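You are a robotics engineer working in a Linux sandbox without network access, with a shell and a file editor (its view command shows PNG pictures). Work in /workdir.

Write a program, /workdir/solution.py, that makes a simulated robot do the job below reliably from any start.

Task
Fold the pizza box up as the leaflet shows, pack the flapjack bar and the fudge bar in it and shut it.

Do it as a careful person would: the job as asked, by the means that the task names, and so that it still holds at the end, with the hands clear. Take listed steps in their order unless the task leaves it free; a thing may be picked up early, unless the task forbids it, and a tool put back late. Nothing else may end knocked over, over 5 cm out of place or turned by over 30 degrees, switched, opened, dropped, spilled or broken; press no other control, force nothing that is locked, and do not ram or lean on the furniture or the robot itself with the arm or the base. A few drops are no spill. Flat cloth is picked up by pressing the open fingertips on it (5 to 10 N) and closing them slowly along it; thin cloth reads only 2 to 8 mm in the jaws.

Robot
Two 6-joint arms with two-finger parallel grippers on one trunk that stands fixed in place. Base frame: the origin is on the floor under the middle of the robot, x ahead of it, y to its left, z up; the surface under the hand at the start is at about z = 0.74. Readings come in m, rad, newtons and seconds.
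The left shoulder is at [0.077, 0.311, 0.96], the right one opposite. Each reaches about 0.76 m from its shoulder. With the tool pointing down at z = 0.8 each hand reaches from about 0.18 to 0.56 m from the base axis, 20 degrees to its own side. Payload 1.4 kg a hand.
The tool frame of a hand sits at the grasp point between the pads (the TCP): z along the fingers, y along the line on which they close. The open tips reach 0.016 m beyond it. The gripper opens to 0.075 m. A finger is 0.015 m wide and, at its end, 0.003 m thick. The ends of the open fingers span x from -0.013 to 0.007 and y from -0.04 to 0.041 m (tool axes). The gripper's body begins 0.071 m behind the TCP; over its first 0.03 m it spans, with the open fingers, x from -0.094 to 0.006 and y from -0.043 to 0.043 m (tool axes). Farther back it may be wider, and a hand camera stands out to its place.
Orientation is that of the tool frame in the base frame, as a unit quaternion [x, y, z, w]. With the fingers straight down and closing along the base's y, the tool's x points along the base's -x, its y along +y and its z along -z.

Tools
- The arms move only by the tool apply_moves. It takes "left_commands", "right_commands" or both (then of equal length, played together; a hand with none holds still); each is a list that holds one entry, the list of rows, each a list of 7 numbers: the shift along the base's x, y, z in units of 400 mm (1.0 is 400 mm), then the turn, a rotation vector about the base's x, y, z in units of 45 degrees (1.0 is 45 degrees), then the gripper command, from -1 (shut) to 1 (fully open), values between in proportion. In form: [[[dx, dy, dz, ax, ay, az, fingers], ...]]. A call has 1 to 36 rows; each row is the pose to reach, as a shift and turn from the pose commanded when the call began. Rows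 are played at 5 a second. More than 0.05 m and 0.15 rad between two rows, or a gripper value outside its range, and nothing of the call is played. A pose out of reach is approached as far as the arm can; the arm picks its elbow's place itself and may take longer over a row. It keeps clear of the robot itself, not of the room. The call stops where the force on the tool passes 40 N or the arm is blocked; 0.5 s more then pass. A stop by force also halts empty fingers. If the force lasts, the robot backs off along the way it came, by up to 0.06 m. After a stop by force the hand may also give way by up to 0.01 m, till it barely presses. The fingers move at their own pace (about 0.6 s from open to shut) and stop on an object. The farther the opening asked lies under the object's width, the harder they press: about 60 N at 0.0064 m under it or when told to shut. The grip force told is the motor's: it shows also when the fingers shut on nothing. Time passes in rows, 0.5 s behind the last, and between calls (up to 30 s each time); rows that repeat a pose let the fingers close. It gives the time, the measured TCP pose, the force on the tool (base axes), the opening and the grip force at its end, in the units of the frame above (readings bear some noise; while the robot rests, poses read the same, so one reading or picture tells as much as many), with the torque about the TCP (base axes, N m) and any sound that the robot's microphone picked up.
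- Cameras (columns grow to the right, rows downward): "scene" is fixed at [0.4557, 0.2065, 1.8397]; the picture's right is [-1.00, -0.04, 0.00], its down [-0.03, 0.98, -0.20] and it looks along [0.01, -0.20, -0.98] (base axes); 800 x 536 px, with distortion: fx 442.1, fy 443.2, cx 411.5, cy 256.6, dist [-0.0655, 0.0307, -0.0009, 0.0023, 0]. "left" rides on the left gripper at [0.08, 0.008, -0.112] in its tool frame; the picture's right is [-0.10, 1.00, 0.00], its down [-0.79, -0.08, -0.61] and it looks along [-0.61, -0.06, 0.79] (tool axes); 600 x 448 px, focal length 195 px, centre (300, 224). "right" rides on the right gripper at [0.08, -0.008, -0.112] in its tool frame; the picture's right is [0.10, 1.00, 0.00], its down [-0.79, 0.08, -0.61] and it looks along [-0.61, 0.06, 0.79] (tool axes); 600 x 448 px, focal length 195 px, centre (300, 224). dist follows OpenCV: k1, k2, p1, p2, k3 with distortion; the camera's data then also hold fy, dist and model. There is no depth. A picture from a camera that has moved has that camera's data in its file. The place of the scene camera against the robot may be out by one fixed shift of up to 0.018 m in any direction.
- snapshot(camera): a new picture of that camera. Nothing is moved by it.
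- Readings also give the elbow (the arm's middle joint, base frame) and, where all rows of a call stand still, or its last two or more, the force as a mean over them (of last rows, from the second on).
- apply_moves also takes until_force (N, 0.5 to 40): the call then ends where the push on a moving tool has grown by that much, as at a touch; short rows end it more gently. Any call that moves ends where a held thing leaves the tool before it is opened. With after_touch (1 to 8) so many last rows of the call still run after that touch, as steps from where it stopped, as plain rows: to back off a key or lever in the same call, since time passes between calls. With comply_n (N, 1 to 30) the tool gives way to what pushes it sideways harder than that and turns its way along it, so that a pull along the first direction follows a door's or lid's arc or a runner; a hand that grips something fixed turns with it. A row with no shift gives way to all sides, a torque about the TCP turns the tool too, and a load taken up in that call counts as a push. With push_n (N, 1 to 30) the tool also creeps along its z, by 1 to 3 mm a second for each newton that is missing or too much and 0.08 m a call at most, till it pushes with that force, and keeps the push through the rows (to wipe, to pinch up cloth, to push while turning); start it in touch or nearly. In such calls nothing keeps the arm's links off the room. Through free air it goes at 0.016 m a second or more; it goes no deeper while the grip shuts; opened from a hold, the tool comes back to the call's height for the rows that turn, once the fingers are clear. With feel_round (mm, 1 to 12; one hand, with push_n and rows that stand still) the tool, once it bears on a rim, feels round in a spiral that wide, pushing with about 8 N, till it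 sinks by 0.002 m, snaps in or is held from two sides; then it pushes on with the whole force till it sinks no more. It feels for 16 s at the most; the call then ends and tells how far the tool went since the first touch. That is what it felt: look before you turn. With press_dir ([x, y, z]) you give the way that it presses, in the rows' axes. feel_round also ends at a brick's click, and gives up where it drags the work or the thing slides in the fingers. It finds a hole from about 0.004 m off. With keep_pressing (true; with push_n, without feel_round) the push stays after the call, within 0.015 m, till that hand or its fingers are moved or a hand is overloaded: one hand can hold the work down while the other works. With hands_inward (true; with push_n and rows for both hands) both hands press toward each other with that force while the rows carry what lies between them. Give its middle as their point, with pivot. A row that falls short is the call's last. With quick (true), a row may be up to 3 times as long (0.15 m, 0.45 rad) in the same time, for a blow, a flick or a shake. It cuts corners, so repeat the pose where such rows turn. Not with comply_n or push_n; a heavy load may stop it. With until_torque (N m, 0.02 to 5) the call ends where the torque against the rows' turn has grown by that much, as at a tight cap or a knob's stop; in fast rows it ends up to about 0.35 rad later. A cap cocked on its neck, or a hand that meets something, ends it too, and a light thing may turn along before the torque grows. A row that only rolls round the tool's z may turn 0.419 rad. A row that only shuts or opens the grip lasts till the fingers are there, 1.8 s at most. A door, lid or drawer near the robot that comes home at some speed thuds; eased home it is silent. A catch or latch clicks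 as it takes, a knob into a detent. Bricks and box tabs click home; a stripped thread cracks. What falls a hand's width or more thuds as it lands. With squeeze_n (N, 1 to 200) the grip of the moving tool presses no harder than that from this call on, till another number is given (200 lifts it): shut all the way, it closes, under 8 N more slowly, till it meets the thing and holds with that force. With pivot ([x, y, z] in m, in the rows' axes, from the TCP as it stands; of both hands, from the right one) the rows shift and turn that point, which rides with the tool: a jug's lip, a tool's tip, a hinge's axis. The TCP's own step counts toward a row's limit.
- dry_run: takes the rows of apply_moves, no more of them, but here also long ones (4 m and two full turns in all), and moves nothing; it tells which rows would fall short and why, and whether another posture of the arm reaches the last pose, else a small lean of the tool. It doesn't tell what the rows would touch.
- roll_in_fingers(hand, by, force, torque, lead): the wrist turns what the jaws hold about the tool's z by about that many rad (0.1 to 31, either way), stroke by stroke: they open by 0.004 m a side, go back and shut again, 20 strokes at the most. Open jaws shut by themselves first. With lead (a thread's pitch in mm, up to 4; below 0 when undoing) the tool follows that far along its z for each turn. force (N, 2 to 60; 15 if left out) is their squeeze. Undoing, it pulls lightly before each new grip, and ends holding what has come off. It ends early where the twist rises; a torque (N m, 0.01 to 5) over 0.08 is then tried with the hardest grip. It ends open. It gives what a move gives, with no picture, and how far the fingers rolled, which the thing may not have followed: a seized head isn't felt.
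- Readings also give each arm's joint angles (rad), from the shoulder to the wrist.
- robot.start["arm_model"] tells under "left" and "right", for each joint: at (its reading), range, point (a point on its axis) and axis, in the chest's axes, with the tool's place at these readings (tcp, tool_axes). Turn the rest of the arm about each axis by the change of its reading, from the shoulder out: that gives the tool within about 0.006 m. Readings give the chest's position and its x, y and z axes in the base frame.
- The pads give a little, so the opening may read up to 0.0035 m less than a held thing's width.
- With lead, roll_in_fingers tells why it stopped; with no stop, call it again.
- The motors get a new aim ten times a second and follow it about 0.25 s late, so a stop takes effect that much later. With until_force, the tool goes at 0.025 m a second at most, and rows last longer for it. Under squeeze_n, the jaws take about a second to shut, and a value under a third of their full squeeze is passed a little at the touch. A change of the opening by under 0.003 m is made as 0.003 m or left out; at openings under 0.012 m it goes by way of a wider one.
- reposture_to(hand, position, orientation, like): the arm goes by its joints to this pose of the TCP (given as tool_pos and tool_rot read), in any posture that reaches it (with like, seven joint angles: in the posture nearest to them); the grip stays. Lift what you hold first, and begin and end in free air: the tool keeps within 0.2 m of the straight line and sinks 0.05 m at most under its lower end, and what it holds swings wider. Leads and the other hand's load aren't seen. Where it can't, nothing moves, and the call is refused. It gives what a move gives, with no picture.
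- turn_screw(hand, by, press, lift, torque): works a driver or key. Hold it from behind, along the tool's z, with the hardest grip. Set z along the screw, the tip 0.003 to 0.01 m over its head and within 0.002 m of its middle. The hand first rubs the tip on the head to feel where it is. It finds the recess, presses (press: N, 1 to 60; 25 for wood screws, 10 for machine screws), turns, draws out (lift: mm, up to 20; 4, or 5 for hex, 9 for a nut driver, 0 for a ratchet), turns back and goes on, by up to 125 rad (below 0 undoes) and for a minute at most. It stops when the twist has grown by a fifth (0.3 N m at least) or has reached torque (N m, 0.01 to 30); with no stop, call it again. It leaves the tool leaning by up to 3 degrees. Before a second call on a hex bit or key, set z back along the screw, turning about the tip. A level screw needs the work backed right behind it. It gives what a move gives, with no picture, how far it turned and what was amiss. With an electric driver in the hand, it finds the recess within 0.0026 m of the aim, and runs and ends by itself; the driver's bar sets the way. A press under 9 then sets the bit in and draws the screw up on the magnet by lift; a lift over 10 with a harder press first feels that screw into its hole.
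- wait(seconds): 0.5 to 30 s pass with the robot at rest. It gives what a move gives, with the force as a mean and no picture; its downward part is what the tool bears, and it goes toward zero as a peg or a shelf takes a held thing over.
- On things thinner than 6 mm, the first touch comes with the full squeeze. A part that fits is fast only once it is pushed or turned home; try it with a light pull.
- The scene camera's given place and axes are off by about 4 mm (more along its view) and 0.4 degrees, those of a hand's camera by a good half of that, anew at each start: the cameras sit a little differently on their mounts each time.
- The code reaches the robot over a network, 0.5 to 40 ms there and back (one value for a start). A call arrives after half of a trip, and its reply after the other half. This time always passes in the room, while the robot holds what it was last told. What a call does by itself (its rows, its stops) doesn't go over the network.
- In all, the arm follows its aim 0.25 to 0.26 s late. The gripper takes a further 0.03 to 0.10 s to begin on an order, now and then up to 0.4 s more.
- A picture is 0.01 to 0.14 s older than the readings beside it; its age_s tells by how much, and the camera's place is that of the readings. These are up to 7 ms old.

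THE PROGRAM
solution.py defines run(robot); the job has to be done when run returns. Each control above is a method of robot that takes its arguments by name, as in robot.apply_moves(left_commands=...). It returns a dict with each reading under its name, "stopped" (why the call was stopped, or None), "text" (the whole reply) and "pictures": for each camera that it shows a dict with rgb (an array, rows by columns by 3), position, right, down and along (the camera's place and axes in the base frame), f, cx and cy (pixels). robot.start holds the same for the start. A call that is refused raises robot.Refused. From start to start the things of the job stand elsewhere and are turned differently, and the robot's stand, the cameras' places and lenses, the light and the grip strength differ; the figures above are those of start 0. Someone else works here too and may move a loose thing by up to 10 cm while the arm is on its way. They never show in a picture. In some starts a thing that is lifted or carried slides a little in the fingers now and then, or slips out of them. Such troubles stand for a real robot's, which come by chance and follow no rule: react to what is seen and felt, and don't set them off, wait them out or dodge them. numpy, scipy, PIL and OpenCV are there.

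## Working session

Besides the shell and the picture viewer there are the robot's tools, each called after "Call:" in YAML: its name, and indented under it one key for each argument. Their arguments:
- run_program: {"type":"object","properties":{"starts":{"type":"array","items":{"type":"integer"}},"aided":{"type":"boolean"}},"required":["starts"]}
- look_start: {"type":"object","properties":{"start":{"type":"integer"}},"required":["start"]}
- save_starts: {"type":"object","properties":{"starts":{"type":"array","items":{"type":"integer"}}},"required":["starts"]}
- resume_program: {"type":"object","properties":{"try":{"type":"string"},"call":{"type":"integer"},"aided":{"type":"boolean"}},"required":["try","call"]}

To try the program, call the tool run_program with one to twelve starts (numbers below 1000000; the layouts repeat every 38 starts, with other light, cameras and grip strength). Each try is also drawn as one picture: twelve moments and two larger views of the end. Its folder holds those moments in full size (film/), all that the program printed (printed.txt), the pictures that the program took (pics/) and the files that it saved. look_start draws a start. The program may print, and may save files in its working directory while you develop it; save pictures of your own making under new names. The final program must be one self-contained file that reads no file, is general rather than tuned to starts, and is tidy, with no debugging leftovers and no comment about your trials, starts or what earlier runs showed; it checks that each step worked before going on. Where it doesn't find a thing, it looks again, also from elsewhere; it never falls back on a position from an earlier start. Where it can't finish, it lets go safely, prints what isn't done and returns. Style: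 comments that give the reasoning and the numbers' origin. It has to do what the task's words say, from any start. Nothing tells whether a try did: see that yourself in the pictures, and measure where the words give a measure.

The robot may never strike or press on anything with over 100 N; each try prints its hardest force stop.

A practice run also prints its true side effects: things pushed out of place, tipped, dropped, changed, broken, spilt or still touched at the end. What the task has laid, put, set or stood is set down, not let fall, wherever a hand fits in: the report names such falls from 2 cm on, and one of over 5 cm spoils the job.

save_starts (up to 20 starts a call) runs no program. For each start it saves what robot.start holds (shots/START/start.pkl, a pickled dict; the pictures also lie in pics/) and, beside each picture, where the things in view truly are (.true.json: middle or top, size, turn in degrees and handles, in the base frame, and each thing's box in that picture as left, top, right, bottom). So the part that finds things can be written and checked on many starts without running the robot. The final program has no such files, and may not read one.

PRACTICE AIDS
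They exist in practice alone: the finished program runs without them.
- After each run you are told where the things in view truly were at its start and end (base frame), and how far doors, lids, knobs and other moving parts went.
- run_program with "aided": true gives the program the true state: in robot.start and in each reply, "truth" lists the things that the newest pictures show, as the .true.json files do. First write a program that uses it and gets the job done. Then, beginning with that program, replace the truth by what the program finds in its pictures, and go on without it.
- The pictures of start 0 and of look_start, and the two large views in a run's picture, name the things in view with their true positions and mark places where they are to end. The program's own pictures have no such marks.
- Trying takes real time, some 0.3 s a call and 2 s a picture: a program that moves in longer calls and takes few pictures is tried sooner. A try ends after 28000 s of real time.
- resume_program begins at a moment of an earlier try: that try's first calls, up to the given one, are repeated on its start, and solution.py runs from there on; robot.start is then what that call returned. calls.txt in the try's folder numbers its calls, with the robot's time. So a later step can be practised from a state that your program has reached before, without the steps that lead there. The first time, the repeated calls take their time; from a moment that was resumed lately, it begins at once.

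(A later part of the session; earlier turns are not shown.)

```bash
cd /workdir; cat src/f_fold.py
```

```text
KEEP,GIVE=0.65,12.
# flap: the crease it turns about, its length, where along the crease the fingers may go
FLAPS={'side+':('side+',53.,(-70,70)),'side-':('side-',53.,(-70,70)),'wing+':('wing+',45.3,(-285,-208)),'wing-':('wing-',45.3,(-285,-208)),
       'flap':('flap',44.9,(-52,52)),'inner':('top',59.2,(-24,24)),'front':('front',59.,(-60,60))}
def crease_frame(st,name,along=0):
    """A point of the crease, and the direction across it, away from the parent panel."""
    parent,p,d,_=PANELS[name]; R,t=st.frames()[parent]; d=np.array([*d,0.]); p=np.array([*p,0.])+abs(d[[1,0,2]])*along
    return t+R@p,R@d
def with_angles(st,angles):
    st=st.copy(); st.ang.update(angles); return st
def bent(name,angle): return {'top':angle/2,'inner':angle/2} if name=='inner' else {name:angle}
def bend(st,name): return st.ang['top']+st.ang['inner'] if name=='inner' else st.ang[name]
def arc(r,degrees): return r*heading(degrees)[:2]
class Jaws:
    """A hand whose jaws close across a level crease. Places are (out from the crease, up from the card's middle); lean > 0 tips the hand the way the flap folds."""
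    def __init__(s,st,crease,h,sign,along,pitch):
        s.h,s.sign=h,sign; s.p,out=crease_frame(st,crease,along); s.out=unit(out*[1,1,0]); s.axis=cross(s.out,Z); s.p[2]=TABLE+THICK/2
        y=s.out*sign; s.R=rot(y,pitch)@np.array([cross(y,-Z),y,-Z]).T; s.tip=TIP-X*10*ramp(s.R[2,0],-0.1,0.1)
    def pose(s,which,place,lean,w,f=(0,0),grip=None):
        """which: -1 puts the inner fingertip at the place, 1 the outer one, 0 the point between them."""
        return Pt(s.p+s.out*place[0]+Z*place[1],rot(s.axis,lean)@s.R,w,s.tip+Y*which*s.sign*w/2,s.out*f[0]+Z*f[1],grip)
    def pin(s,d,lean,w,press=0,grip=None,up=0): return s.pose(-1,(-d,THICK/2+up),lean,w,(0,-press),grip)
    def place(s,p): return np.array([(p-s.p)@s.out,p[2]-s.p[2]])
def rate(b,h,keys,other=None):
    """The worth of a hand's key poses: their least clearance, which counts for little beyond 12 mm."""
    m=np.inf
    for pt,card,touch in keys:
        m=min(m,b.spare(h,pt,card,touch,other))
        if m<-15: return m
    return min(m,12)+0.1*min(m,40)
# ---------------------------------------------------------------- folding a flap with one hand
MOST_LEAN=46.
def pinch_steps(L,d,start,goal,lean0=0.):
    """(flap angle, lean of the hand, opening) while one fingertip pins the card d inside the crease and the other carries the flap's edge round."""
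    out=[]; A=np.array([-d,THICK/2]); lean=lean0
    for th in np.r_[np.arange(start,goal,1.),goal]:
        E=arc(L,th)-A; psi,far=azimuth(E),np.linalg.norm(E)
        if not out: overlap=far*np.sin(np.radians(psi-lean0))
        stuck=psi-np.degrees(np.arcsin(min(overlap/far,1)))
        lean=max(lean,min(max(min(stuck,lean+1) if th-lean<58 else lean0,th-78 if th>78 else lean0),MOST_LEAN))
        if lean>=MOST_LEAN and th-lean<40: out.append((th,lean,out[-1][2])); break
        w=max(far*np.cos(np.radians(psi-lean))+THICK/2*abs(np.sin(np.radians(th-lean))),0)
        if th>90+lean: w=(d*np.sin(np.radians(th))+THICK)/np.sin(np.radians(th-lean))
        out.append((th,lean,w))
    return np.array(out)
def farthest(name): return {'inner':28,'side+':36,'side-':36}.get(name,40)
def plan_pinch(b,st,name,draws=100):
    crease,L,span=FLAPS[name]; now=bend(st,name); touch=(name,crease,PANELS[crease][0])
    cards=[Card(with_angles(st,bent(name,a))) for a in(now,max(now,45),135)]
    def score(h,sign,along,pitch):
        J=Jaws(st,crease,h,sign,along,pitch); d=OPEN-7-L
        keys=[(J.pin(d,MOST_LEAN,62),cards[1],touch),(J.pin(d,-2,OPEN),cards[0],touch),(J.pin(20,0,OPEN,up=70),cards[0],touch),(J.pin(farthest(name),MOST_LEAN,20),cards[2],touch)]
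        return rate(b,h,keys)-0.12*abs(pitch)-abs(along-np.mean(span))*0.02+min(b.room.on_table(J.p-J.out*15)-10,0)
    return search(score,list(HANDS),[1,-1],span,(-40,40),draws=draws)
# (lean, spare opening) for the catch of a flat flap's edge: with -2 degrees one tip is on the card and the other on the table
CATCHES=((-3.8,7),(-2.5,7),(-5.,7),(-1.2,7),(-3.2,9),(-6.,7))
def pinch_pass(b,name,how,goal,press,squeeze,hold=0,catch=CATCHES[0]):
    crease,L,_=FLAPS[name]; st=b.est.box(); J=Jaws(st,crease,*how); h=J.h; now=bend(st,name)
    lean0=catch[0]+2*ramp(now,2,8); d=min(OPEN-catch[1]-L*np.cos(np.radians(now)),farthest(name)); S=pinch_steps(L,d,now,goal,lean0); w0=min(S[0,2]+14,OPEN)
    high=L*np.sin(np.radians(now))+12; above=J.pin(d,lean0,w0,up=high)
    if np.linalg.norm(b.aim[h].point(above.at)-above.point())>60: b.travel(h,J.pin(d,lean0,w0,up=high+20))
    b.go(h,above,step=15,free=True,squeeze_n=200)
    off=(above.point()-b.here(h).point(above.at))*[1,1,0]
    rows=b.path(h,[J.pin(d,lean0,w0,up=-3).but(off*0.7)],step=12); rows+=rows[-1:]+between(rows[-1],J.pin(d,lean0,w0,press,up=-3),12); rows+=rows[-1:]
    rows+=between(rows[-1],J.pin(d,lean0,S[0,2],press,S[0,2]-20,up=-3),2.7); rows+=rows[-1:]*3
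    caught=True; lean=lean0
    if now<8:
        b.play({h:rows},again=2,squeeze_n=squeeze); rows=[]; rep(b,h,'catch'); caught=b.width(h)>S[0,2]-11 and b.last[h+'_finger_force']>5
        if caught: d=b.width(h)+1-L; S=pinch_steps(L,d,now,goal,lean0)
    if caught:
        t=np.r_[0,np.cumsum(np.maximum(abs(np.diff(S[:,1]))/np.where(S[1:,1]<8,3.5,6),abs(np.diff(S[:,2]))/4))+1e-6]
        for k in np.linspace(0,t[-1],int(t[-1])+2)[1:]:
            th,lean,w=(np.interp(k,t,S[:,i]) for i in range(3)); rows.append(J.pin(d,lean,w,press,max(w-20+12*ramp(th,100,135),0),up=-3-lean/12))
        b.play({h:rows},again=2,carry_on=S[-1,0]>100,squeeze_n=squeeze); rep(b,h,'d%.0f %s'%(d,I(S[-1])))
        if hold and (b.last[h+'_finger_force']>3 or S[-1,0]>100): b.wait(hold)
    b.go(h,J.pin(d,lean,OPEN,press*0.5),J.pin(d,lean*0.6,OPEN,3),J.pin(d,0,OPEN,up=max(high,L*np.sin(np.radians(min(KEEP*(S[-1,0]-GIVE),90)))+14)),step=15,spin=8,squeeze_n=200)
def fold_flap(b,name,least,most=145):
    r=plan_pinch(b,b.est.box(),name); log(name,fmt(r)); how=r[1]; h=how[0]; misses=0
    for g in HANDS: let_go(b,g)
    make_way(b,OTHER[h]); b.travel(h,Jaws(b.est.box(),FLAPS[name][0],*how).pin(15,0,OPEN,up=30+40*(name=='inner'))); peek(b,h)
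    for k in range(8):
        now=bend(b.est.box(),name)
        if now>least: return
        if now<3: pinch_pass(b,name,how,min(50,most),21,11,1,CATCHES[misses%6]); misses+=1
        elif now<20: pinch_pass(b,name,how,min(70,most),21,10,hold=2)
        else: pinch_pass(b,name,how,most,21,11,hold=6)
        peek(b,h)
# ---------------------------------------------------------------- holding the card down
RIM=((89,89),(-55,55),52)
def leaning(h,p,tilt,side,roll):
    az=azimuth(p-shoulder(h)); return rot(heading(az),side)@pointing(az,tilt,roll)
def hold_pose(st,h,u,v,z,tilt,side,roll,up=0,press=0):
    """Shut fingertips on the card, or a little apart on the front wall's rim, which then lies between them."""
    p=st.c+st.R@[u,v,THICK]; R=leaning(h,p,tilt,side,roll)
    return Pt(p+Z*(z+up),R,3*(z>0),TIP-X*10*ramp(R[2,0],-0.1,0.1),-Z*press)
def plan_hold(b,st,h,patch,cards,other,draws=100):
    """The best way for a hand to press somewhere on the patch (range of u, range of v, height). A hold that it has already is kept if it will do."""
    *spans,z=patch; touch=('front','top','inner','fear+','fear-','flap') if z else ('base','back','lid','front')
    def score(u,v,*lean):
        pt=hold_pose(st,h,u,v,z,*lean); m=rate(b,h,[(pt,cards[0],touch)],other); tilt=np.hypot(*lean[:2])
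        if m>-15: m=min(m,rate(b,h,[(pt,c,touch) for c in cards[1:]]+[(pt.but(Z*(35 if z else 65)),cards[0],())]))
        return m-0.05*tilt-0.25*max(tilt-24,0)-0.01*abs(lean[2])-0.02*abs(v-np.mean(spans[1]))+min(b.room.on_table(pt.point())-20,0)
    now=b.holding.get(h)
    if now and now[2]==z and all(lo<=x<=hi for x,(lo,hi) in zip(now,spans)) and score(*now[:2],*now[3:])>4: return score(*now[:2],*now[3:]),now
    value,(u,v,*lean)=search(score,*spans,(-30,40),(-30,30),(-100,100),draws=2*draws)
    return value,[u,v,z,*lean]
def best_pair(b,st,options,draws):
    """The best way to share the work: (score, working hand's arguments, holding hand's). Each option is a plan for the working hand: its score, its arguments, its key poses from where the work begins, and the patch to be held."""
    best=(-np.inf,None,None)
    for value,how,keys,patch in sorted(options,key=lambda f:-f[0]-2*(OTHER[f[1][0]] in b.holding)):
        if value<-15 and best[1] is None: best=(value,how,None)
        if value<max(best[0],-15) or best[0]>10: continue
        h=how[0]; q0,q1=(inverse(h,p.tcp,p.R) for p in(rest_pose(h),keys[0][0]))
        other=obstacle(*(b.balls(h,k[0]) for k in keys),*(arm_balls(h,q0+(q1-q0)*t,OPEN) for t in(0.4,0.7)))
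        held=plan_hold(b,st,OTHER[h],patch,[k[1] for k in keys[1::2]],other,draws)
        best=max(best,(min(value,held[0]+3),how,held[1]),key=lambda f:f[0])
    return best
def let_go(b,h):
    if b.holding.pop(h,None): pt=b.aim[h].but(f=(0,0,0)); b.go(h,pt,pt.but(Z*65),step=20)
def make_way(b,h):
    let_go(b,h)
    if not b.at_rest(h): b.travel(h,rest_pose(h))
def take_hold(b,h,how):
    """Have the other hand hold the box for hand h. 18 N on the card gives 10 N of friction, twice what a fold takes."""
    g=OTHER[h]; let_go(b,h)
    if b.holding.get(g)==how: return
    let_go(b,g); make_way(b,h); rim=how[2]>0; b.travel(g,hold_pose(b.est.box(),g,*how,up=35 if rim else 65)); st=observe(b,g)
    over=hold_pose(st,g,*how,up=7); shift=follow(b,g,[over],step=14,most=10)
    if rim: shift=settle(b,g,over,shift,most=10)
    pt=hold_pose(st,g,*how,press=14 if rim else 18).but(shift*[1,1,0]); b.holding[g]=how; b.go(g,pt,pt,pt,again=1); rep(b,g,'hold')
def follow(b,h,pts,shift=None,step=9,most=25,**kw):
    """Go through the poses, aiming off by `shift`; return the shift that also makes up for the error now left."""
    shift=np.zeros(3) if shift is None else shift
    b.go(h,*(p.but(shift,grip=p.grip) for p in pts),step=step,again=1,carry_on=True,**kw); err=pts[-1].point()-b.here(h).point(pts[-1].at); b.err=err; b.err_t=b.last['time_s']
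    shift=shift+0.9*err; return shift*min(1,most/np.linalg.norm(shift))
def settle(b,h,pt,shift,times=2,**kw):
    for _ in range(times):
        if np.linalg.norm(b.err)>2.5: shift=follow(b,h,[pt,pt],shift,**kw)
    return shift
# ---------------------------------------------------------------- folding a flap with two hands
def scoop_pose(J,L,angle,start,lean,gap=0,force=(0,0)):
    """The outer pad behind a flap that stood at `start`: the flap's edge bears on the pad until the flap is the steeper of the two, then the fingertip bears on the flap. `force` is (toward the crease, round it)."""
    face=max(angle,90+lean); overlap=np.interp(angle,[35,80],[min(L*np.sin(np.radians(start))+THICK/2,14),14])
    tip=arc(L,angle)-arc(overlap,face)+arc(THICK/2*np.cos(np.radians(face-angle))+3*ramp(angle,95,150),face-90)
    return J.pose(1,tip+[gap,0],lean,34,arc(-force[0],angle)+arc(force[1],angle+90))
def plan_scoop(b,st,name,goal,draws=100):
    crease,L,span=FLAPS[name]; now=st.ang[name]; cards=[Card(with_angles(st,{name:a})) for a in(now,min(goal,100),goal)]; touch=(name,PANELS[name][0])
    def keys(h,sign,along,pitch,lean):
        J=Jaws(st,crease,h,sign,along,pitch); first=scoop_pose(J,L,now,now,lean,gap=9)
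        return [(first.but(Z*45),cards[0],()),(first,cards[0],touch),(scoop_pose(J,L,min(goal,100),now,lean),cards[1],touch),(scoop_pose(J,L,goal,now,lean),cards[2],touch)]
    def plan(h,part):
        def score(sign,along,pitch,lean): return rate(b,h,keys(h,sign,along,pitch,lean))-0.06*abs(pitch)-0.05*abs(lean+12)-0.2*max(45-now+lean,0)
        value,how=search(score,[1,-1],part,(-40,40),(-30,15),draws=draws//2)
        lo,hi=(-75,125 if st.ang['front']<5 else 60) if name[0]=='s' else (-290,-165)
        return value,[h]+how,keys(h,*how),((max(how[1]-reach,lo),min(how[1]+reach,hi)),(-68,68),0)
    cuts=np.linspace(*span,4); reach=110 if name[0]=='s' else 60
    return best_pair(b,st,[plan(h,tuple(cuts[i:i+2])) for h in HANDS for i in range(3)],draws)
def scoop(b,name,goal,force=0,seconds=5):
    r=plan_scoop(b,b.est.box(),name,goal); log('scoop',name,fmt(r),'hold',I(r[2] or 0)); _,(*how,lean),hold=r; h=how[0]; crease,L,_=FLAPS[name]; take_hold(b,h,hold)
    st=b.est.box(); now=st.ang[name]; b.travel(h,scoop_pose(Jaws(st,crease,*how),L,now,now,lean,gap=9).but(Z*45)); peek(b,h)
    st=b.est.box(); J=Jaws(st,crease,*how); now=max(st.ang[name],0); pose=lambda a,**k:scoop_pose(J,L,a,now,lean,**k); begin=now
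    if now<12:
        for press in(6,10,14):
            shift=follow(b,h,[pose(now,gap=9).but(Z*10)],step=14)*[1,1,0]; down=pose(now,gap=9).but(shift-2*Z,f=-Z*press); against=pose(now).but(-2*Z,f=-Z*press-J.out*(7+0.7*press))
            b.go(h,down,down,against,against,step=4,again=1); rep(b,h,'edge')
            lift=[pose(a,force=(8,1)) for a in(now,now+6,now+14,now+24)]; b.play({h:lift}); rep(b,h,'lift')
            if (b.here(h).point(lift[-1].at)-lift[-1].point())@J.out>-8: break
            b.go(h,pose(35),pose(35,gap=20),step=14)
        begin=now+24; shift=np.zeros(3)
    else: shift=follow(b,h,[pose(now,gap=9)],step=14)
    push=lambda a:(np.interp(a,[25,60],[7,0])*(1 if now<12 else 0.3),np.interp(a,[0,90,150],[1,2.5,4])*min(0.3+(a-now)/40,1)); free=min(goal,130)
    for end in([85] if begin<70<95<free else [])+[free]:
        rows=[pose(a,force=push(a)) for a in np.linspace(begin,end,int((end-begin)/8)+2)]; shift=follow(b,h,rows,shift*0.7,most=12); begin=end; rep(b,h,'at%d'%end)
    if goal>free:
        rows=[pose(a,force=push(a)) for a in np.linspace(free,goal,4)[1:]]
        if force: b.go(h,*(pt.but(shift*[1,1,0],f=(-0.3*J.out-Z)*force*k/3) for k,pt in enumerate(rows,1)),step=6,again=1)
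        else: shift=follow(b,h,rows,shift*0.7,step=6,most=12); settle(b,h,rows[-1],shift,most=14)
    else: settle(b,h,rows[-1],shift,most=14)
    rep(b,h,'settled')
    if seconds: b.wait(seconds); rep(b,h,'held')
    free=min(KEEP*(goal-GIVE),85); b.go(h,*[pose(a,force=(0,(a-100)/15)) for a in(130,105) if a<goal],pose(free,gap=6),pose(free,gap=6).but(Z*50),step=14); peek(b,h)
# ---------------------------------------------------------------- the ears
SHUT=BALLS[BALLS[:,4]!=0]
EAR_ARM=43.
def ear_touch(st,name,angle,h,tilt,side,roll,low,twist):
    """Shut fingers against the outer face of an ear: the fingertip's place, the tool's axes, the way to push, and where on the ear they bear (from its crease, above the side's)."""
    su,sv=(1 if name[0]=='f' else -1),(1 if name[-1]=='+' else -1)
    R=rot(Z,-su*sv*twist*(angle-70))@leaning(h,st.c+st.R@[88.2*su,86.6*sv,0],tilt,side,roll)
    F,t=with_angles(st,{name:angle}).frames()[name]; L=(SHUT[:,:3]-TIP+4*X)@R.T@F; r=SHUT[:,3]
    along,up=EAR_ARM+su*L[:,0],low+sv*L[:,1]
    deep=np.where((along<60+0.7*r)&(up<51+0.7*r),L[:,2]+r,-99); i=deep.argmax(); soft=np.exp((deep-deep[i])/2)
    return t+F@[(88.2+EAR_ARM)*su,(86.6+low)*sv,-deep[i]-THICK/2],R,unit(F[:,2]*[1,1,0]),soft@along/soft.sum(),soft@up/soft.sum(),deep[i]
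def ear_pose(st,name,angle,*how,gap=0,up=0,push=0):
    p,R,n=ear_touch(st,name,angle,*how)[:3]
    return Pt(p-n*gap+Z*up,R,0,TIP-4*X,n*push)
def plan_ear(b,st,name,goal=142,draws=100):
    touch=(name,); start=st.ang[name]; half=(start+goal)/2; cards=[Card(with_angles(st,{name:a})) for a in(start,half,goal)]
    def keys(*how): return [(ear_pose(st,name,start,*how,gap=9,up=55),cards[0],()),(ear_pose(st,name,start+8,*how),cards[0],touch),(ear_pose(st,name,half,*how),cards[1],touch),(ear_pose(st,name,goal,*how),cards[2],touch)]
    def tipping(*how):
        """A push high on the ear and near its crease tips the side wall instead of folding the ear."""
        bear=np.array([ear_touch(st,name,a,*how)[3:] for a in(20,130)])
        return [9,4]@np.maximum(bear[:,1]/np.maximum(bear[:,0],10)-0.8,0)+0.25*np.maximum(bear[:,2]-12,0).sum()
    def plan(h):
        score,how=search(lambda *x:rate(b,h,keys(h,*x))-tipping(h,*x)-0.04*np.hypot(*x[:2]),(-20,45),(-35,35),(-100,100),(18,30),(0,0.9),draws=draws)
        return score,[h]+how,keys(h,*how),RIM if st.ang['front']>60 else ((-125,60) if name[0]=='f' else (-60,125),(-65,65),0)
    return best_pair(b,st,[plan(h) for h in HANDS],draws)
def fold_ear(b,name,goal=142,seconds=2):
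    r=plan_ear(b,b.est.box(),name,goal); log(name,fmt(r),'%.1f'%r[1][-1],'hold',I(r[2] or 0)); _,how,hold=r; h=how[0]; take_hold(b,h,hold)
    st=b.est.box(); b.travel(h,ear_pose(st,name,st.ang[name],*how,gap=9,up=55)); peek(b,h)
    st=b.est.box(); start=st.ang[name]; pose=lambda a,**k:ear_pose(st,name,a,*how,**k)
    rows=b.path(h,[pose(start,gap=9,up=55),pose(start,gap=9),pose(start)],step=14)
    rows+=[pose(a,push=0.5+1.5*a/140,up=np.interp(a,[0,70,140],[0,6,-5])) for a in np.linspace(start,goal,int((goal-start)/10)+2)[1:]]
    shift=follow(b,h,rows,step=15,most=12); rep(b,h,'swept'); settle(b,h,rows[-1],shift,most=12); rep(b,h,'settled'); b.wait(seconds)
    b.go(h,*(pose(a,push=1) for a in(140,120) if a<goal-10),pose(100),pose(80,gap=3),pose(80,gap=3,up=55),step=14); peek(b,h)
# ---------------------------------------------------------------- the front wall
def curled(total):
    """The three creases of the front as the inner wall goes round."""
    front=np.interp(total,[35,70,110,150,180,210,270],[0,10,42,72,82,87,90]); top=min(0.52*(total-front),90)
    return {'front':front,'top':top,'inner':total-front-top}
def curl_pose(J,total,scoop,gap=0,squeeze=0):
    a=curled(total); under=max(total,104+scoop); over=np.interp(total,[170,270],[16,24])
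    tip=arc(53,a['front'])+arc(6.9,a['front']+a['top'])+arc(52.3,total)-arc(over,under)+arc(np.interp(total,[100,170],[3.5,1.3]),under-90)
    if tip[1]<0.5: tip+=arc((0.5-tip[1])/np.sin(np.radians(under)),under)
    force=[np.interp(total,[30,70,110,148,180,210,240,270],v) for v in([0,-2.3,-2.4,-1.3,0,-0.5,-2.5,-2.5],[0,0.8,-0.8,-2.2,-4.5,-6,-5,-3])]
    lean=np.interp(total,[85,140,215,270],[scoop,-15,-15,0])
    wall=(1.3-tip@arc(1,a['front']-90))/np.cos(np.radians(lean+90-a['front']))
    w=np.interp(total,[100,150],[0,62]) if total<165 else min(wall+np.interp(total,[165,205],[24,0]),62)
    return J.pose(-1,tip+[gap,0],lean,w,force,w-squeeze)
def plan_press(b,st,h,other,draws=100):
    return plan_hold(b,with_angles(st,curled(270)),h,((86,86),(-68,68),52),[Card(with_angles(st,curled(270)))],obstacle(other),draws)
def plan_roll(b,st,draws=100):
    touch=('front','top','inner','fear+','fear-'); now=bend(st,'inner'); stages=(now,110,165,215,270); cards=[Card(with_angles(st,curled(a))) for a in stages]
    def keys(h,sign,along,pitch,scoop):
        J=Jaws(st,'front',h,sign,along,pitch); first=curl_pose(J,now,scoop,gap=18)
        return [(first.but(Z*50),cards[0],()),(first,cards[0],touch)]+[(curl_pose(J,a,scoop),c,touch) for a,c in zip(stages[1:],cards[1:])]
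    def plan(h,span):
        score,how=search(lambda *x:rate(b,h,keys(h,*x))-0.1*abs(x[2])-0.1*(x[3]+40),[1,-1],span,(-40,40),(-40,-22),draws=draws*2//3)
        if score>-15: score=min(score,plan_press(b,st,OTHER[h],b.balls(h,keys(h,*how)[-1][0]),draws//2)[0]+3)
        return score,[h]+how,keys(h,*how),((-42,10),(-65,65),0)
    return best_pair(b,st,[plan(h,span) for h in HANDS for span in((-45,-20),(20,45))],draws)
def roll_over(b):
    r=plan_roll(b,b.est.box()); log('roll',fmt(r),I(r[2] or 0)); _,(*how,scoop),hold=r; h=how[0]; take_hold(b,h,hold)
    st=b.est.box(); b.travel(h,curl_pose(Jaws(st,'front',*how),bend(st,'inner'),scoop,gap=18).but(Z*50,f=(0,0,0))); peek(b,h)
    st=b.est.box(); J=Jaws(st,'front',*how); last=bend(st,'inner')
    shift=follow(b,h,[curl_pose(J,last,scoop,gap=18).but(f=(0,0,0))],step=14)
    for a in(80,115,148,180,205):
        shift=follow(b,h,[curl_pose(J,t,scoop) for t in np.linspace(last,a,6)[1:]],shift*0.7,step=8 if a<100 else 3,most=12,squeeze_n=20); rep(b,h,str(a)); last=a
    shift=shift*[1,1,0]
    b.go(h,*(J.pose(1,(1.3,z),lean,w,(-2,-7)).but(shift) for w,z,lean in((32,36,-10),(25,26,-5),(20,18,0))),step=3,again=3,carry_on=True); rep(b,h,'down')
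    seat_tabs(b,h,J,shift)
def seat_tabs(b,h,J,shift):
    pt=J.pose(1,(1.3,16),0,9).but(shift/2,grip=0); b.go(h,*[pt]*6,again=2,carry_on=True,squeeze_n=55); rep(b,h,'hard')
    middle=J.place(b.here(h).point(J.tip))[0]; g=OTHER[h]; b.clicks=0
    clamp=J.pose(0,(middle,10),0,9,(0,-8)); b.go(h,clamp,clamp,clamp,again=1,carry_on=True,squeeze_n=200); rep(b,h,'eased')
    for n in('front','top','inner'): b.est.expect(n,{'front':90,'top':74,'inner':106}[n],1)
    let_go(b,g); r=plan_press(b,b.est.box(),g,b.balls(h),200); how=r[1]; log('press',fmt(r))
    b.travel(g,rim_pose(b.est.box(),g,*how,up=35)); peek(b,g); st=b.est.box()
    for u in(86,88.5,83.5):
        over=rim_pose(st,g,*how,u=u,up=7); shift=settle(b,g,over,follow(b,g,[over],step=14,most=10),most=10)*[1,1,0]; rep(b,g,'over')
        for f in(15,30):
            pt=rim_pose(st,g,*how,u=u,press=f).but(shift); b.go(g,pt,pt,pt,again=1); rep(b,g,str(f))
        if b.clicks<2: b.go(h,*[clamp.but(w=14)]*3); rep(b,h,'loose')
        if b.clicks>=2: break
        b.go(h,*[clamp]*3); b.go(g,over)
    b.go(g,over,rim_pose(st,g,*how,up=50))
    b.go(h,J.pose(0,(middle,16),0,26),J.pose(0,(middle,85),0,26),step=14); peek(b,h)
```

```bash
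cd /workdir; cat src/g_place.py src/h_lid.py src/i_bars.py; cat dev/dbg.py dev/true.py dev/off.py dev/maps.py
```

```text
# ---------------------------------------------------------------- moving the box about
def placed(st,x,y,yaw): return State([x,y,TABLE],rot(Z,yaw),st.ang)
def place_of(st): return np.array([*st.c[:2],azimuth(st.R[:,0])])
def wall_pose(st,name,h,sign,along,pitch,slant,w=30,up=0):
    """The jaws astride a standing wall, 17 mm down from its top."""
    a=st.ang[name]; return Jaws(st,name,h,sign,along,pitch).pose(0,arc(36,a)+[0,up],a-90+slant,w)
def plan_shift(b,st,goal,draws=100):
    walls=[n for n in('side+','side-') if st.ang[n]>55]; here=place_of(st); best=(-np.inf,)
    for part in(1,0.7,0.45,0.25):
        states=[st,placed(st,*(here+(goal-here)*part))]; cards=[Card(s) for s in states]
        def score(name,*how):
            keys=[(wall_pose(s,name,*how,up=up),c,(name,)) for up in(0,45) for s,c in zip(states,cards)]
            return rate(b,how[0],keys)-0.05*abs(how[3])-0.25*abs(how[4])-0.03*abs(how[2])
        value,how=search(score,walls,list(HANDS),[1,-1],(-55,55),(-45,45),(-15,20),draws=draws)
        best=max(best,(min(value,3)+part,how,part),key=lambda f:f[0])
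        if value>3: break
    return best
def shift_box(b,goal):
    goal=np.array(goal,float)
    for _ in range(4):
        st=b.est.box(); here=place_of(st)
        if np.linalg.norm((goal-here)*[1,1,3])<18: return
        r=plan_shift(b,st,goal); log('shift',I(here),'->',I(goal),fmt(r),r[1][0],r[2]); _,how,part=r; h=how[1]
        for g in HANDS: let_go(b,g)
        make_way(b,OTHER[h]); b.travel(h,wall_pose(st,*how,w=45,up=45)); peek(b,h)
        st=b.est.box(); here=place_of(st); grasp=wall_pose(st,*how)
        b.go(h,wall_pose(st,*how,w=45,up=45),grasp,step=14,free=True); shut=grasp.but(w=0)
        b.play({h:between(grasp,shut,4)+[shut]*3},squeeze_n=12); rep(b,h,'grasp')
        n=int(np.linalg.norm((goal-here)*[1,1,4])*part/14)+2; states=[placed(st,*(here+(goal-here)*part*t)) for t in np.linspace(0,1,n)]
        rows=[wall_pose(s,*how,w=0,up=4) for s in states]; b.play({h:rows+[wall_pose(states[-1],*how,w=0)]*2}); rep(b,h,'there')
        b.go(h,wall_pose(states[-1],*how,w=30),wall_pose(states[-1],*how,w=45,up=45),step=12,squeeze_n=200)
        x,y,yaw=place_of(states[-1])
        for i,v,sd in((0,x,8),(1,y,8),(5,np.radians(yaw),0.06)): b.est.put(i,v,sd)
        peek(b,h)
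# ---------------------------------------------------------------- the back wall and the lid
def raised(total): return {'back':min(total,90),'lid':max(total-90,0)}
def wing_pose(st,total,goal,name,h,sign,reach,first,last,w=24,out=0,pull=0):
    """The jaws astride a standing wing. They close along the back crease, so the wing may pivot between the pads as the lid rises."""
    F,t=with_angles(st,{**raised(total),name:90}).frames()[name]; p=t+F@[-144.6-reach-pull,np.sign(PANELS[name][1][1])*(82+26),0]
    y=st.R[:,1]*sign; R=rot(st.R[:,1],first+(last-first)*total/goal)@np.array([cross(y,-Z),y,-Z]).T
    return Pt(p-R[:,2]*out,R,w,(-3,0,4),-F[:,0]*pull/3)
def plan_raise(b,st,goal,draws=100):
    stages=(0,goal/2,goal); cards=[Card(with_angles(st,raised(a))) for a in stages]
    def keys(name,*how):
        return [(wing_pose(st,0,goal,name,*how,w=36,out=50),cards[0],()),*((wing_pose(st,a,goal,name,*how,w=10),c,(name,'flap')) for a,c in zip(stages,cards)),(wing_pose(st,goal*0.55,goal,name,*how,w=30,out=50),Card(with_angles(st,raised(goal*0.55))),())]
    def plan(h):
        score,(name,*how)=search(lambda name,*x:rate(b,h,keys(name,h,*x))-0.2*x[3]-0.03*x[2],['wing+','wing-'],[1,-1],(100,138),(-35,15),(-15,45),draws=2*draws)
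        return score,[h,name]+how,keys(name,h,*how),RIM
    return best_pair(b,st,[plan(h) for h in HANDS],draws)
def raise_lid(b,goal=90):
    r=plan_raise(b,b.est.box(),goal); log('raise',fmt(r),r[1][1],I(r[2] or 0)); _,(h,name,*how),hold=r; take_hold(b,h,hold)
    pose=lambda a,**k:wing_pose(st,a,goal,name,h,*how,**k)
    st=b.est.box(); b.travel(h,pose(0,w=36,out=50)); peek(b,h); st=b.est.box()
    shift=follow(b,h,[pose(0,w=36,out=25)],step=14); shift=follow(b,h,[pose(0,w=30)],shift*0.8,step=10); shut=pose(0,w=0).but(shift*0.5)
    b.go(h,shut,shut,shut,shut,step=3,squeeze_n=8); rep(b,h,'grasp'); last=0
    for a in(goal/4,goal/2,goal*3/4,goal):
        shift=follow(b,h,[pose(t,w=0,pull=4) for t in np.linspace(last,a,6)[1:]],shift*0.7,step=14,most=14); last=a; rep(b,h,'%.0f'%a)
    b.wait(5); rep(b,h,'held'); peek(b,h)
    b.go(h,*(pose(a,w=0,pull=2) for a in np.linspace(goal,goal*0.55,10)[1:]),step=16); rep(b,h,'back')
    b.go(h,pose(goal*0.55,w=26),pose(goal*0.55,w=30,out=50),step=14,squeeze_n=200); peek(b,h)
def lid_pose(J,total,lean,gap=0,push=0):
    """Shut fingers behind the lid: under its front edge at first, then sliding down to its middle."""
    face=max(total,104+lean)
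    tip=arc(53,min(total,90))+arc(173,total)-arc(np.interp(total,[10,40,70,115],[32,40,42,93]),face)+arc(1.3+3*np.cos(np.radians(face-90-lean)),face-90)
    return J.pose(0,(tip[0]+gap,max(tip[1],5)),lean,0,arc(push,total+90))
def overhang(st): return 38+45*max(np.cos(np.radians(lid_angle(st)+st.ang['flap'])),0)
def lid_angle(st): return st.ang['back']+st.ang['lid']
def plan_swing(b,st,h,stages,draws=100):
    now=lid_angle(st); cards=[Card(st)]+[Card(with_angles(st,raised(a))) for a in stages]
    def keys(sign,along,pitch,lean):
        J=Jaws(st,'back',h,sign,along,pitch); first=lid_pose(J,now-6,lean,gap=overhang(st))
        return [(first.but(Z*65),cards[0],()),(first,cards[0],())]+[(lid_pose(J,a,lean),c,NAMES) for a,c in zip(stages,cards[1:])]
    score,how=search(lambda *x:rate(b,h,keys(*x))-0.1*abs(x[1])-0.03*abs(x[2])-0.3*abs(x[3]+40),[1,-1],(-30,30),(-45,45),(-48,-32),draws=2*draws)
    value=min(score,plan_tuck(b,st,OTHER[h],obstacle(b.balls(h,lid_pose(Jaws(st,'back',h,*how[:3]),165,how[3]))),draws//2)[0]) if score>-15 else score
    return value,[h]+how,keys(*how),RIM
def plan_shut(b,st,draws=100): return best_pair(b,st,[plan_swing(b,st,h,(70,115,138),draws) for h in HANDS],draws)
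def tuck_pose(J,rise,flap,arm,gap=0,push=0):
    """Shut fingers on the flap's outer face, `arm` from its crease, while the lid stands `rise` degrees above level."""
    tip=[-183.2,53]+arc(173,rise)+arc(arm,rise-flap)+arc(3.8+gap,rise-flap+90)
    return J.pose(0,tip,-16,0,arc(-push,rise-flap+90))
def plan_tuck(b,st,h,others,draws=150):
    now=st.ang['flap']; stages=((21,now,34),(21,111,29),(11,101,29)); cards=[Card(with_angles(st,{**raised(180-e),'flap':a})) for e,a,_ in stages]
    def score(sign,along,pitch):
        J=Jaws(st,'front',h,sign,along,pitch)
        keys=[(tuck_pose(J,*stages[0],gap=25),cards[0],())]+[(tuck_pose(J,*a),c,('flap','lid','top','inner','front')) for a,c in zip(stages,cards)]
        return rate(b,h,keys,others)-0.15*abs(along)-0.05*abs(pitch)
    return search(score,[1,-1],(-25,25),(-45,45),draws=draws)
def shut_lid(b):
    st=b.est.box()
    r=with_holder(b,st,lambda h:plan_swing(b,st,h,(70,115,138)),None,'right'); log('shut',fmt(r),I(r[2] or 0)); _,(*how,lean),hold=r; h=how[0]; g=OTHER[h]; take_hold(b,h,hold)
    st=b.est.box(); b.travel(h,lid_pose(Jaws(st,'back',*how),lid_angle(st)-6,lean,gap=overhang(st)).but(Z*65)); peek(b,h)
    st=b.est.box(); K=Jaws(st,'back',*how); now=lid_angle(st)-6; pose=lambda a,**k:lid_pose(K,a,lean,**k)
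    shift=follow(b,h,[pose(now,gap=overhang(st))],step=14); shift=follow(b,h,[pose(now)],shift*0.7,step=10); rep(b,h,'under')
    for a in(40,70,115,138,159):
        if a>150: b.holding.pop(g); pt=b.aim[g].but(f=(0,0,0)); b.go(g,pt,pt.but(st.R@[15,0,10]),pt.but(st.R@[60,0,40]),step=20)
        shift=follow(b,h,[pose(t,push=1) for t in np.linspace(now,a,int((a-now)/5)+2)[1:]],shift*0.7,step=14 if a<150 else 7,most=10); now=a; rep(b,h,str(a))
    for n,a in raised(159).items(): b.est.expect(n,a,2)
    st=b.est.box(); r=plan_tuck(b,st,g,[b.balls(h),b.balls(h,pose(170))]); log('tuck',fmt(r))
    b.travel(g,tuck_pose(Jaws(st,'front',g,*r[1]),21,st.ang['flap'],34,gap=30)); peek(b,g); b.x=(how,lean,shift,r[1]); save(b,'159'); tuck(b)
def tuck(b):
    how,lean,lid_shift,jaws=b.x; h=how[0]; g=OTHER[h]; st=b.est.box(); J=Jaws(st,'front',g,*jaws); K=Jaws(st,'back',*how); rise=180-lid_angle(st); now=st.ang['flap']
    pt=tuck_pose(J,rise,now,34,gap=6); shift=settle(b,g,pt,follow(b,g,[pt],step=12)); rep(b,g,'on')
    def pose(t): return tuck_pose(J,rise,now+(rise+90-now)*t,34-5*t,gap=-3*t,push=0.5+2.5*t)
    for t in(0.5,1):
        shift=follow(b,g,[pose(k) for k in np.linspace(t-0.5,t,4)],shift*0.8,step=5,most=10); rep(b,g,str(t))
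    steps=np.linspace(rise,11,6)[1:]
    b.play({g:[tuck_pose(J,e,e+90,29,gap=-3,push=3).but(shift) for e in steps],h:[lid_pose(K,180-e,lean,push=2).but(lid_shift) for e in steps]},again=1); rep(b,g,'in'); rep(b,h,'in')
    b.go(h,lid_pose(K,174,lean,push=3).but(lid_shift),step=3); rep(b,h,'deeper')
    b.go(g,tuck_pose(J,11,101,29,gap=6).but(Z*3),tuck_pose(J,11,101,29,gap=40).but(Z*40),step=10); peek(b,g)
    pt=lid_pose(K,180,lean,push=9).but(lid_shift); b.go(h,pt,pt,pt,step=3,again=1); rep(b,h,'home'); b.wait(4); rep(b,h,'held')
    b.go(h,lid_pose(K,178,lean),lid_pose(K,178,lean).but(Z*70),step=10); peek(b,h); b.wait(20); peek(b,g)
# ---------------------------------------------------------------- the bars
def bar_pose(place,floor,h,sign,along,pitch,slant,w,up=0):
    """The jaws across a bar that lies at (x, y, heading), the lower fingertip 3 mm above what it lies on."""
    a=heading(place[2]); y=cross(Z,a)*sign; R=rot(a,slant)@rot(y,pitch)@np.array([cross(y,-Z),y,-Z]).T
    low=(SHUT[:,:3]@R[2]+SHUT[:,4]*BAR[1]/2*R[2,1]-SHUT[:,3]).min(); at=np.array([-2.,0,9])
    return Pt([*(place[:2]+a[:2]*along),floor+3-low+at@R[2]+up],R,w,at)
def slot_place(st,slot,flip):
    """Slots lie 34 mm to either side of the box's middle; `slot` is that side's bearing in the box."""
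    yaw=place_of(st)[2]+slot; return np.array([*(st.c+34*heading(yaw))[:2],yaw+90*flip])
def plan_bar(b,st,name,slots,draws=150):
    card=Card(st); lies=np.array(b.room.bars[name],float); floor=TABLE+THICK
    def score(h,slot,flip,*how):
        goal=slot_place(st,slot,flip); m=np.inf
        for pt,touch in((bar_pose(lies,TABLE,h,*how,OPEN),()),(bar_pose(goal,floor,h,*how,60),('base',)),(bar_pose(goal,floor,h,*how,60,up=75),()),(bar_pose(lies,TABLE,h,*how,OPEN,up=40),())):
            m=min(m,b.spare(h,pt,card,touch,bar=name))
            if m<-15: break
        return min(m,8)-0.04*abs(how[2])-0.3*abs(how[3])-0.15*abs(how[1])
    return max((search(score,[h],list(slots),[1,-1],[1,-1],(-25,25),(-60,60),(-12,12),draws=draws) for h in HANDS),key=lambda f:f[0])
def pack_bar(b,name,slots):
    r=plan_bar(b,b.est.box(),name,slots); log(name,fmt(r)); h,slot,flip,*how=r[1]
    for g in HANDS: let_go(b,g)
    make_way(b,OTHER[h]); lies=np.array(b.room.bars[name],float); pick=lambda w,**k:bar_pose(lies,TABLE,h,*how,w,**k)
    b.travel(h,pick(OPEN,up=60)); vw=peek(b,h); log('bar',I1(find_bar(vw,name)),I(lies))
    shift=follow(b,h,[pick(OPEN,up=25)],step=14); follow(b,h,[pick(OPEN)],shift*0.8,step=10); rep(b,h,'down')
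    b.go(h,pick(54),step=5); shut=pick(BAR[1]).but(grip=30); b.go(h,*[shut]*6,squeeze_n=5); rep(b,h,'grip')
    del b.room.bars[name]; st=b.est.box(); goal=slot_place(st,slot,flip); put=lambda w,**k:bar_pose(goal,TABLE+THICK,h,*how,w,**k)
    carry=lambda pt:pt.but(grip=30)
    b.go(h,carry(pick(48,up=100)),step=14); b.play({h:[carry(p) for p in b.route(h,put(48,up=100))[1]]}); rep(b,h,'over'); peek(b,h)
    goal=slot_place(b.est.box(),slot,flip); b.go(h,carry(put(48,up=75)),carry(put(48,up=12)),carry(put(48,up=-2)),carry(put(48,up=-2)),step=10); rep(b,h,'set')
    b.go(h,put(60),put(60),put(60,up=80),step=12,squeeze_n=200); b.room.bars[name]=goal; vw=peek(b,h); log('bar',I1(find_bar(vw,name)),I(goal))
    return slot
import pickle,builtins,os,time
np.set_printoptions(suppress=True,linewidth=200,precision=1)
_f=open('out.txt','w')
def log(*a): builtins.print(*a,file=_f,flush=True)
def I(v): return ','.join('%.0f'%x for x in np.ravel(v)).replace('-0','0')
def I1(v): return ','.join('%.1f'%x for x in np.ravel(v))
def tdict(r): return {t['name'].replace('pizza box ',''):t for t in r.get('truth',[])}
def tang(r):
    T=tdict(r); return {n:T[m]['now'] for n,m in TRUE.items() if m in T}
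def truth_state(r):
    T=tdict(r)
    if 'pizza box' not in T: return None
    c=np.array(T['pizza box']['centre'])*1000; a=T['pizza box']['yaw']-90
    st=State([c[0],c[1],740],rot(Z,a),tang(r)); st.tilt=T['pizza box']['tilt']
    A=[];Bq=[]
    for n in('front','back','side+','side-'):
        if TRUE[n] in T: A.append([*PANELS[n][1],0]); Bq.append(np.array(T[TRUE[n]]['pivot'])*1000)
    if len(A)>=3 and st.tilt<1:
        A=np.array(A+[[0,0,0]]);Bq=np.array(Bq+[c]); a=A[:,0]+1j*A[:,1]; b=Bq[:,0]+1j*Bq[:,1]
        th=np.angle(((b-b.mean())*np.conj(a-a.mean())).sum()); cc=b.mean()-a.mean()*np.exp(1j*th)
        st.c[:2]=cc.real,cc.imag; st.R=turn([0,0,th])
    return st
_was={}
def tstr(r):
    st=truth_state(r); out=[]
    for k,v in tang(r).items():
        if abs(v-_was.get(k,0))>=1.5: out.append('%s=%.0f'%(k,v)); _was[k]=v
    if st:
        B=np.r_[st.c[:2],azimuth(st.R[:,0])]
        if (abs(B-_was.get('B',0))>[4,4,2]).any(): out.append('B'+I(B)); _was['B']=B
        if st.tilt: out.append('TILT%s'%st.tilt)
    return ' '.join(out)
def rep(b,h,tag='',at=None):
    st=b.est.box(); me=b.here(h); aim=b.aim[h]; at=aim.at if at is None else at
    loc=lambda p:(p-st.c)@st.R
    log(tag,h[0],I(loc(me.point(at))),'err',I(loc(me.point(at))-loc(aim.point(at)) if getattr(b,'err_t',0)!=b.last['time_s'] else -b.err@st.R),'F',I(np.array(b.last[h+'_force'])@st.R),'w%.0f/%.0f'%(b.width(h),b.last[h+'_finger_force']),'|',tstr(b.last))
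def draw(st,vw,sc=1):
    im=cv2.resize(vw.pic['rgb'][...,::-1],None,fx=sc,fy=sc); A=measure(st,vw,st.frames(),3)
    if A is None: return im
    E,q,n,idx,sil,ppm,d,good=A
    for qq,s,g in zip(q,sil,good): cv2.circle(im,tuple(int(x) for x in (qq+0.5)*sc),1,((255,0,0) if s else (255,255,0)) if g else (0,0,255),-1)
    return im
_STD=('stops so far','stopped in row','time_s','left_','right_','chest','right joints','left joints')
def _note(s):
    s.clicks=getattr(s,'clicks',0)+s.last['text'].count('click')
    x=[l for l in s.last['text'].split('\n') if not l.startswith(_STD)]
    if x or s.last['stopped']: log('   !!',(s.last['stopped'] or '')[11:75],[l.replace('hand out of reach, approached as far as the arm can','OOR')[:130] for l in x])
Body.note=_note
_cnt=[0]
def use_truth(b,r=None,sd=0.5):
    st=truth_state(r or b.last)
    if st is None: return
    for i,v,d in((0,st.c[0],sd),(1,st.c[1],sd),(5,np.radians(azimuth(st.R[:,0])),sd/100)): b.est.put(i,v,d)
    for n,a in tang(r or b.last).items(): b.est.expect(n,a,0.3)
def peek(b,name,tag='',truth=True,ranges=(20,14,9,6,4,3)):
    vw=b.look(name)
    if truth: use_truth(b,b.shot)
    ok=b.est.see(vw,ranges); _cnt[0]+=1
    im=draw(b.est.box(),vw); cv2.putText(im,tag,(150,16),0,0.55,(0,255,255),1)
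    cv2.imwrite('v%02d_%s.jpg'%(_cnt[0],name),im); log('  v%d'%_cnt[0],'' if ok else 'FAIL',tstr(b.shot))
    return vw
def save(b,name):
    d={k:v for k,v in b.__dict__.items() if k not in('robot','last','shot')}; est=d.pop('est'); aim=d.pop('aim'); d['room']=d['room'].__dict__
    pickle.dump((d,est.__dict__,{h:a.__dict__ for h,a in aim.items()}),open('ck_%s.pkl'%name,'wb')); log('CHECKPOINT',name,'t',b.last['time_s'])
def load(robot,path,cls=None):
    cls=cls or Body; b=cls.__new__(cls); d,e,aim=pickle.load(open(path,'rb')); b.__dict__.update(d); b.robot=robot; b.last=robot.start
    r=Room.__new__(Room); r.__dict__.update(b.room); b.room=r
    b.est=Belief.__new__(Belief); b.est.__dict__.update(e); b.aim={}
    for h,a in aim.items(): b.aim[h]=Pt.__new__(Pt); b.aim[h].__dict__.update(a)
    return b
def BP(b,u,v,z=0): st=b.est.box(); return st.c+st.R@[u,v,z]
def axes(h,p,z,y,sign=0):
    z=unit(z); y=unit(y-z*(y@z)); best=None
    for s in ((1,-1) if not sign else (sign,)):
        R=np.array([cross(s*y,z),s*y,z]).T; m=abs(inverse(h,p,R)[5])
        if best is None or m<best[0]: best=(m,R,s)
    return best[1],best[2]
def lean(d,deg): return -Z*np.cos(np.radians(deg))+unit(d)*np.sin(np.radians(deg))
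def calib(b,h,u=0,v=0):
    p=BP(b,u,v,110); az=azimuth(p-shoulder(h)); r=np.linalg.norm((p-shoulder(h))[:2]); t=np.clip((r-380)/5,0,40)
    b.go(h,Pt(p,pointing(az,t,-35),75),free=True); peek(b,h,ranges=(30,20,12,8,5,4,3))
    b.go(h,Pt(p-30*Z,pointing(az,t+5,35),75),free=True); peek(b,h)
def away(b,h):
    p=b.aim[h].point(); q=shoulder(h)+heading(SIDE[h]*0)*260; q[2]=930
    b.go(h,b.aim[h].but(Z*max(0,860-p[2]),f=(0,0,0)),Pt(q,pointing(0),b.aim[h].w),free=True)
LAY=pickle.load(open('/workdir/dev/layouts.pkl','rb')); LAY[14]['edge']=(0,175); LAY[29]['edge']=(-45,172); LAY[34]['edge']=(-45,122); LAY[27]['edge']=(-45,125)
def aided(robot):
    b=Body(robot); L=LAY[int(os.getcwd().split('start')[-1])%38]; b.room=Room(L['edge'],L['leaf'],dict(L['bars']))
    b.est.x[:2]=L['box'][:2]; b.est.x[5]=np.radians(L['box'][2]); use_truth(b)
    for h in HANDS: b.travel(h,rest_pose(h))
    return b
def fmt(r): return '%.0f:'%r[0]+','.join(x[0] if isinstance(x,str) else '%.0f'%x for x in r[1])
def calib(b,h,u=0,v=0):
    p=BP(b,u,v,110); az=azimuth(p-shoulder(h)); r=np.linalg.norm((p-shoulder(h))[:2]); t=np.clip((r-380)/5,0,40)
    b.travel(h,Pt(p,pointing(az,t,-35),75)); peek(b,h,ranges=(30,20,12,8,5,4,3))
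    b.travel(h,Pt(p-30*Z,pointing(az,t+5,35),75)); peek(b,h)
TRUE={'front':'front wall','top':'wall top','inner':'inner wall','back':'back wall','lid':'lid','flap':'lid flap','side+':'right side','side-':'left side','fear+':'right front ear','fear-':'left front ear','bear+':'right back ear','bear-':'left back ear','wing+':'right lid wing','wing-':'left lid wing'}
import pickle,glob,json,sys,time
exec(''.join(open(f).read() for f in sorted(glob.glob('/workdir/src/[a-y]_*.py'))))
np.set_printoptions(suppress=True,linewidth=200,precision=1)
I=lambda v:','.join('%.0f'%x for x in np.ravel(v))
LAY=pickle.load(open('/workdir/dev/layouts.pkl','rb')); LAY[14]['edge']=(0,175); LAY[29]['edge']=(-45,172); LAY[34]['edge']=(-45,122); LAY[27]['edge']=(-45,125)
class R0: pass
def body(k):
    r=R0(); r.start=pickle.load(open(f'/workdir/shots/{k}/start.pkl','rb')); b=Body(r); L=LAY[k]; b.room=Room(L['edge'],L['leaf'],dict(L['bars']))
    b.est.x[:2]=L['box'][:2]; b.est.x[5]=np.radians(L['box'][2]); b.aim={h:rest_pose(h) for h in HANDS}; return b
def fmt(r): return '%.0f:'%r[0]+','.join(x[0] if isinstance(x,str) else '%.0f'%x for x in r[1])
exec(open('/workdir/dev/off.py').read())
import itertools
b=body(26); b.room=Room((0,0),(2000,0,0),{})
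S={'side+':88,'side-':88}; E={**S,'fear+':83,'fear-':83,'bear+':92,'bear-':92}; T={**E,'fear+':90,'fear-':90,'front':90,'top':80,'inner':99}; W={**T,'wing+':92,'wing-':92,'flap':50}
OPS={'p+':({},lambda st:plan_pinch(b,st,'side+',60)),'p-':({},lambda st:plan_pinch(b,st,'side-',60)),
's+':({**S,'side+':30},lambda st:plan_scoop(b,st,'side+',150,70)),'s-':({**S,'side-':30},lambda st:plan_scoop(b,st,'side-',150,70)),
'f+':({**E,'fear+':-15},lambda st:plan_ear(b,st,'fear+',142,80)),'f-':({**E,'fear-':-15},lambda st:plan_ear(b,st,'fear-',142,80)),
'b+':({**S,'bear+':-15},lambda st:plan_ear(b,st,'bear+',158,80)),'b-':({**S,'bear-':-15},lambda st:plan_ear(b,st,'bear-',158,80)),
'in':(E,lambda st:plan_pinch(b,st,'inner',60)),'ro':({**E,'top':13,'inner':19},lambda st:plan_roll(b,st,70)),
'pw+':(T,lambda st:plan_pinch(b,st,'wing+',60)),'pw-':(T,lambda st:plan_pinch(b,st,'wing-',60)),
'w+':({**T,'wing+':30},lambda st:plan_scoop(b,st,'wing+',157,70)),'w-':({**T,'wing+':92,'wing-':30},lambda st:plan_scoop(b,st,'wing-',157,70)),
'fl':({**W,'flap':0},lambda st:plan_pinch(b,st,'flap',60)),'ra':(W,lambda st:plan_raise(b,st,80,60)),'sh':({**W,'back':22},lambda st:plan_shut(b,st,60))}
G=[p for p in itertools.product(range(330,580,45),range(-200,61,52),range(30,121,15)) if p[0]-p[1]>=280 and np.hypot(p[0]-60,p[1]-300)<680]
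np.random.default_rng(0).shuffle(G); part=int(sys.argv[1]); out={}
for p in G[part::2]:
    t=time.time(); out[p]={k:f(State([*p[:2],TABLE],rot(Z,p[2]),a))[0] for k,(a,f) in OPS.items()}
    pickle.dump(out,open(f'/workdir/dev/map{part}.pkl','wb')); print(len(G),p,I(list(out[p].values())),'%.0fs'%(time.time()-t),flush=True)
```

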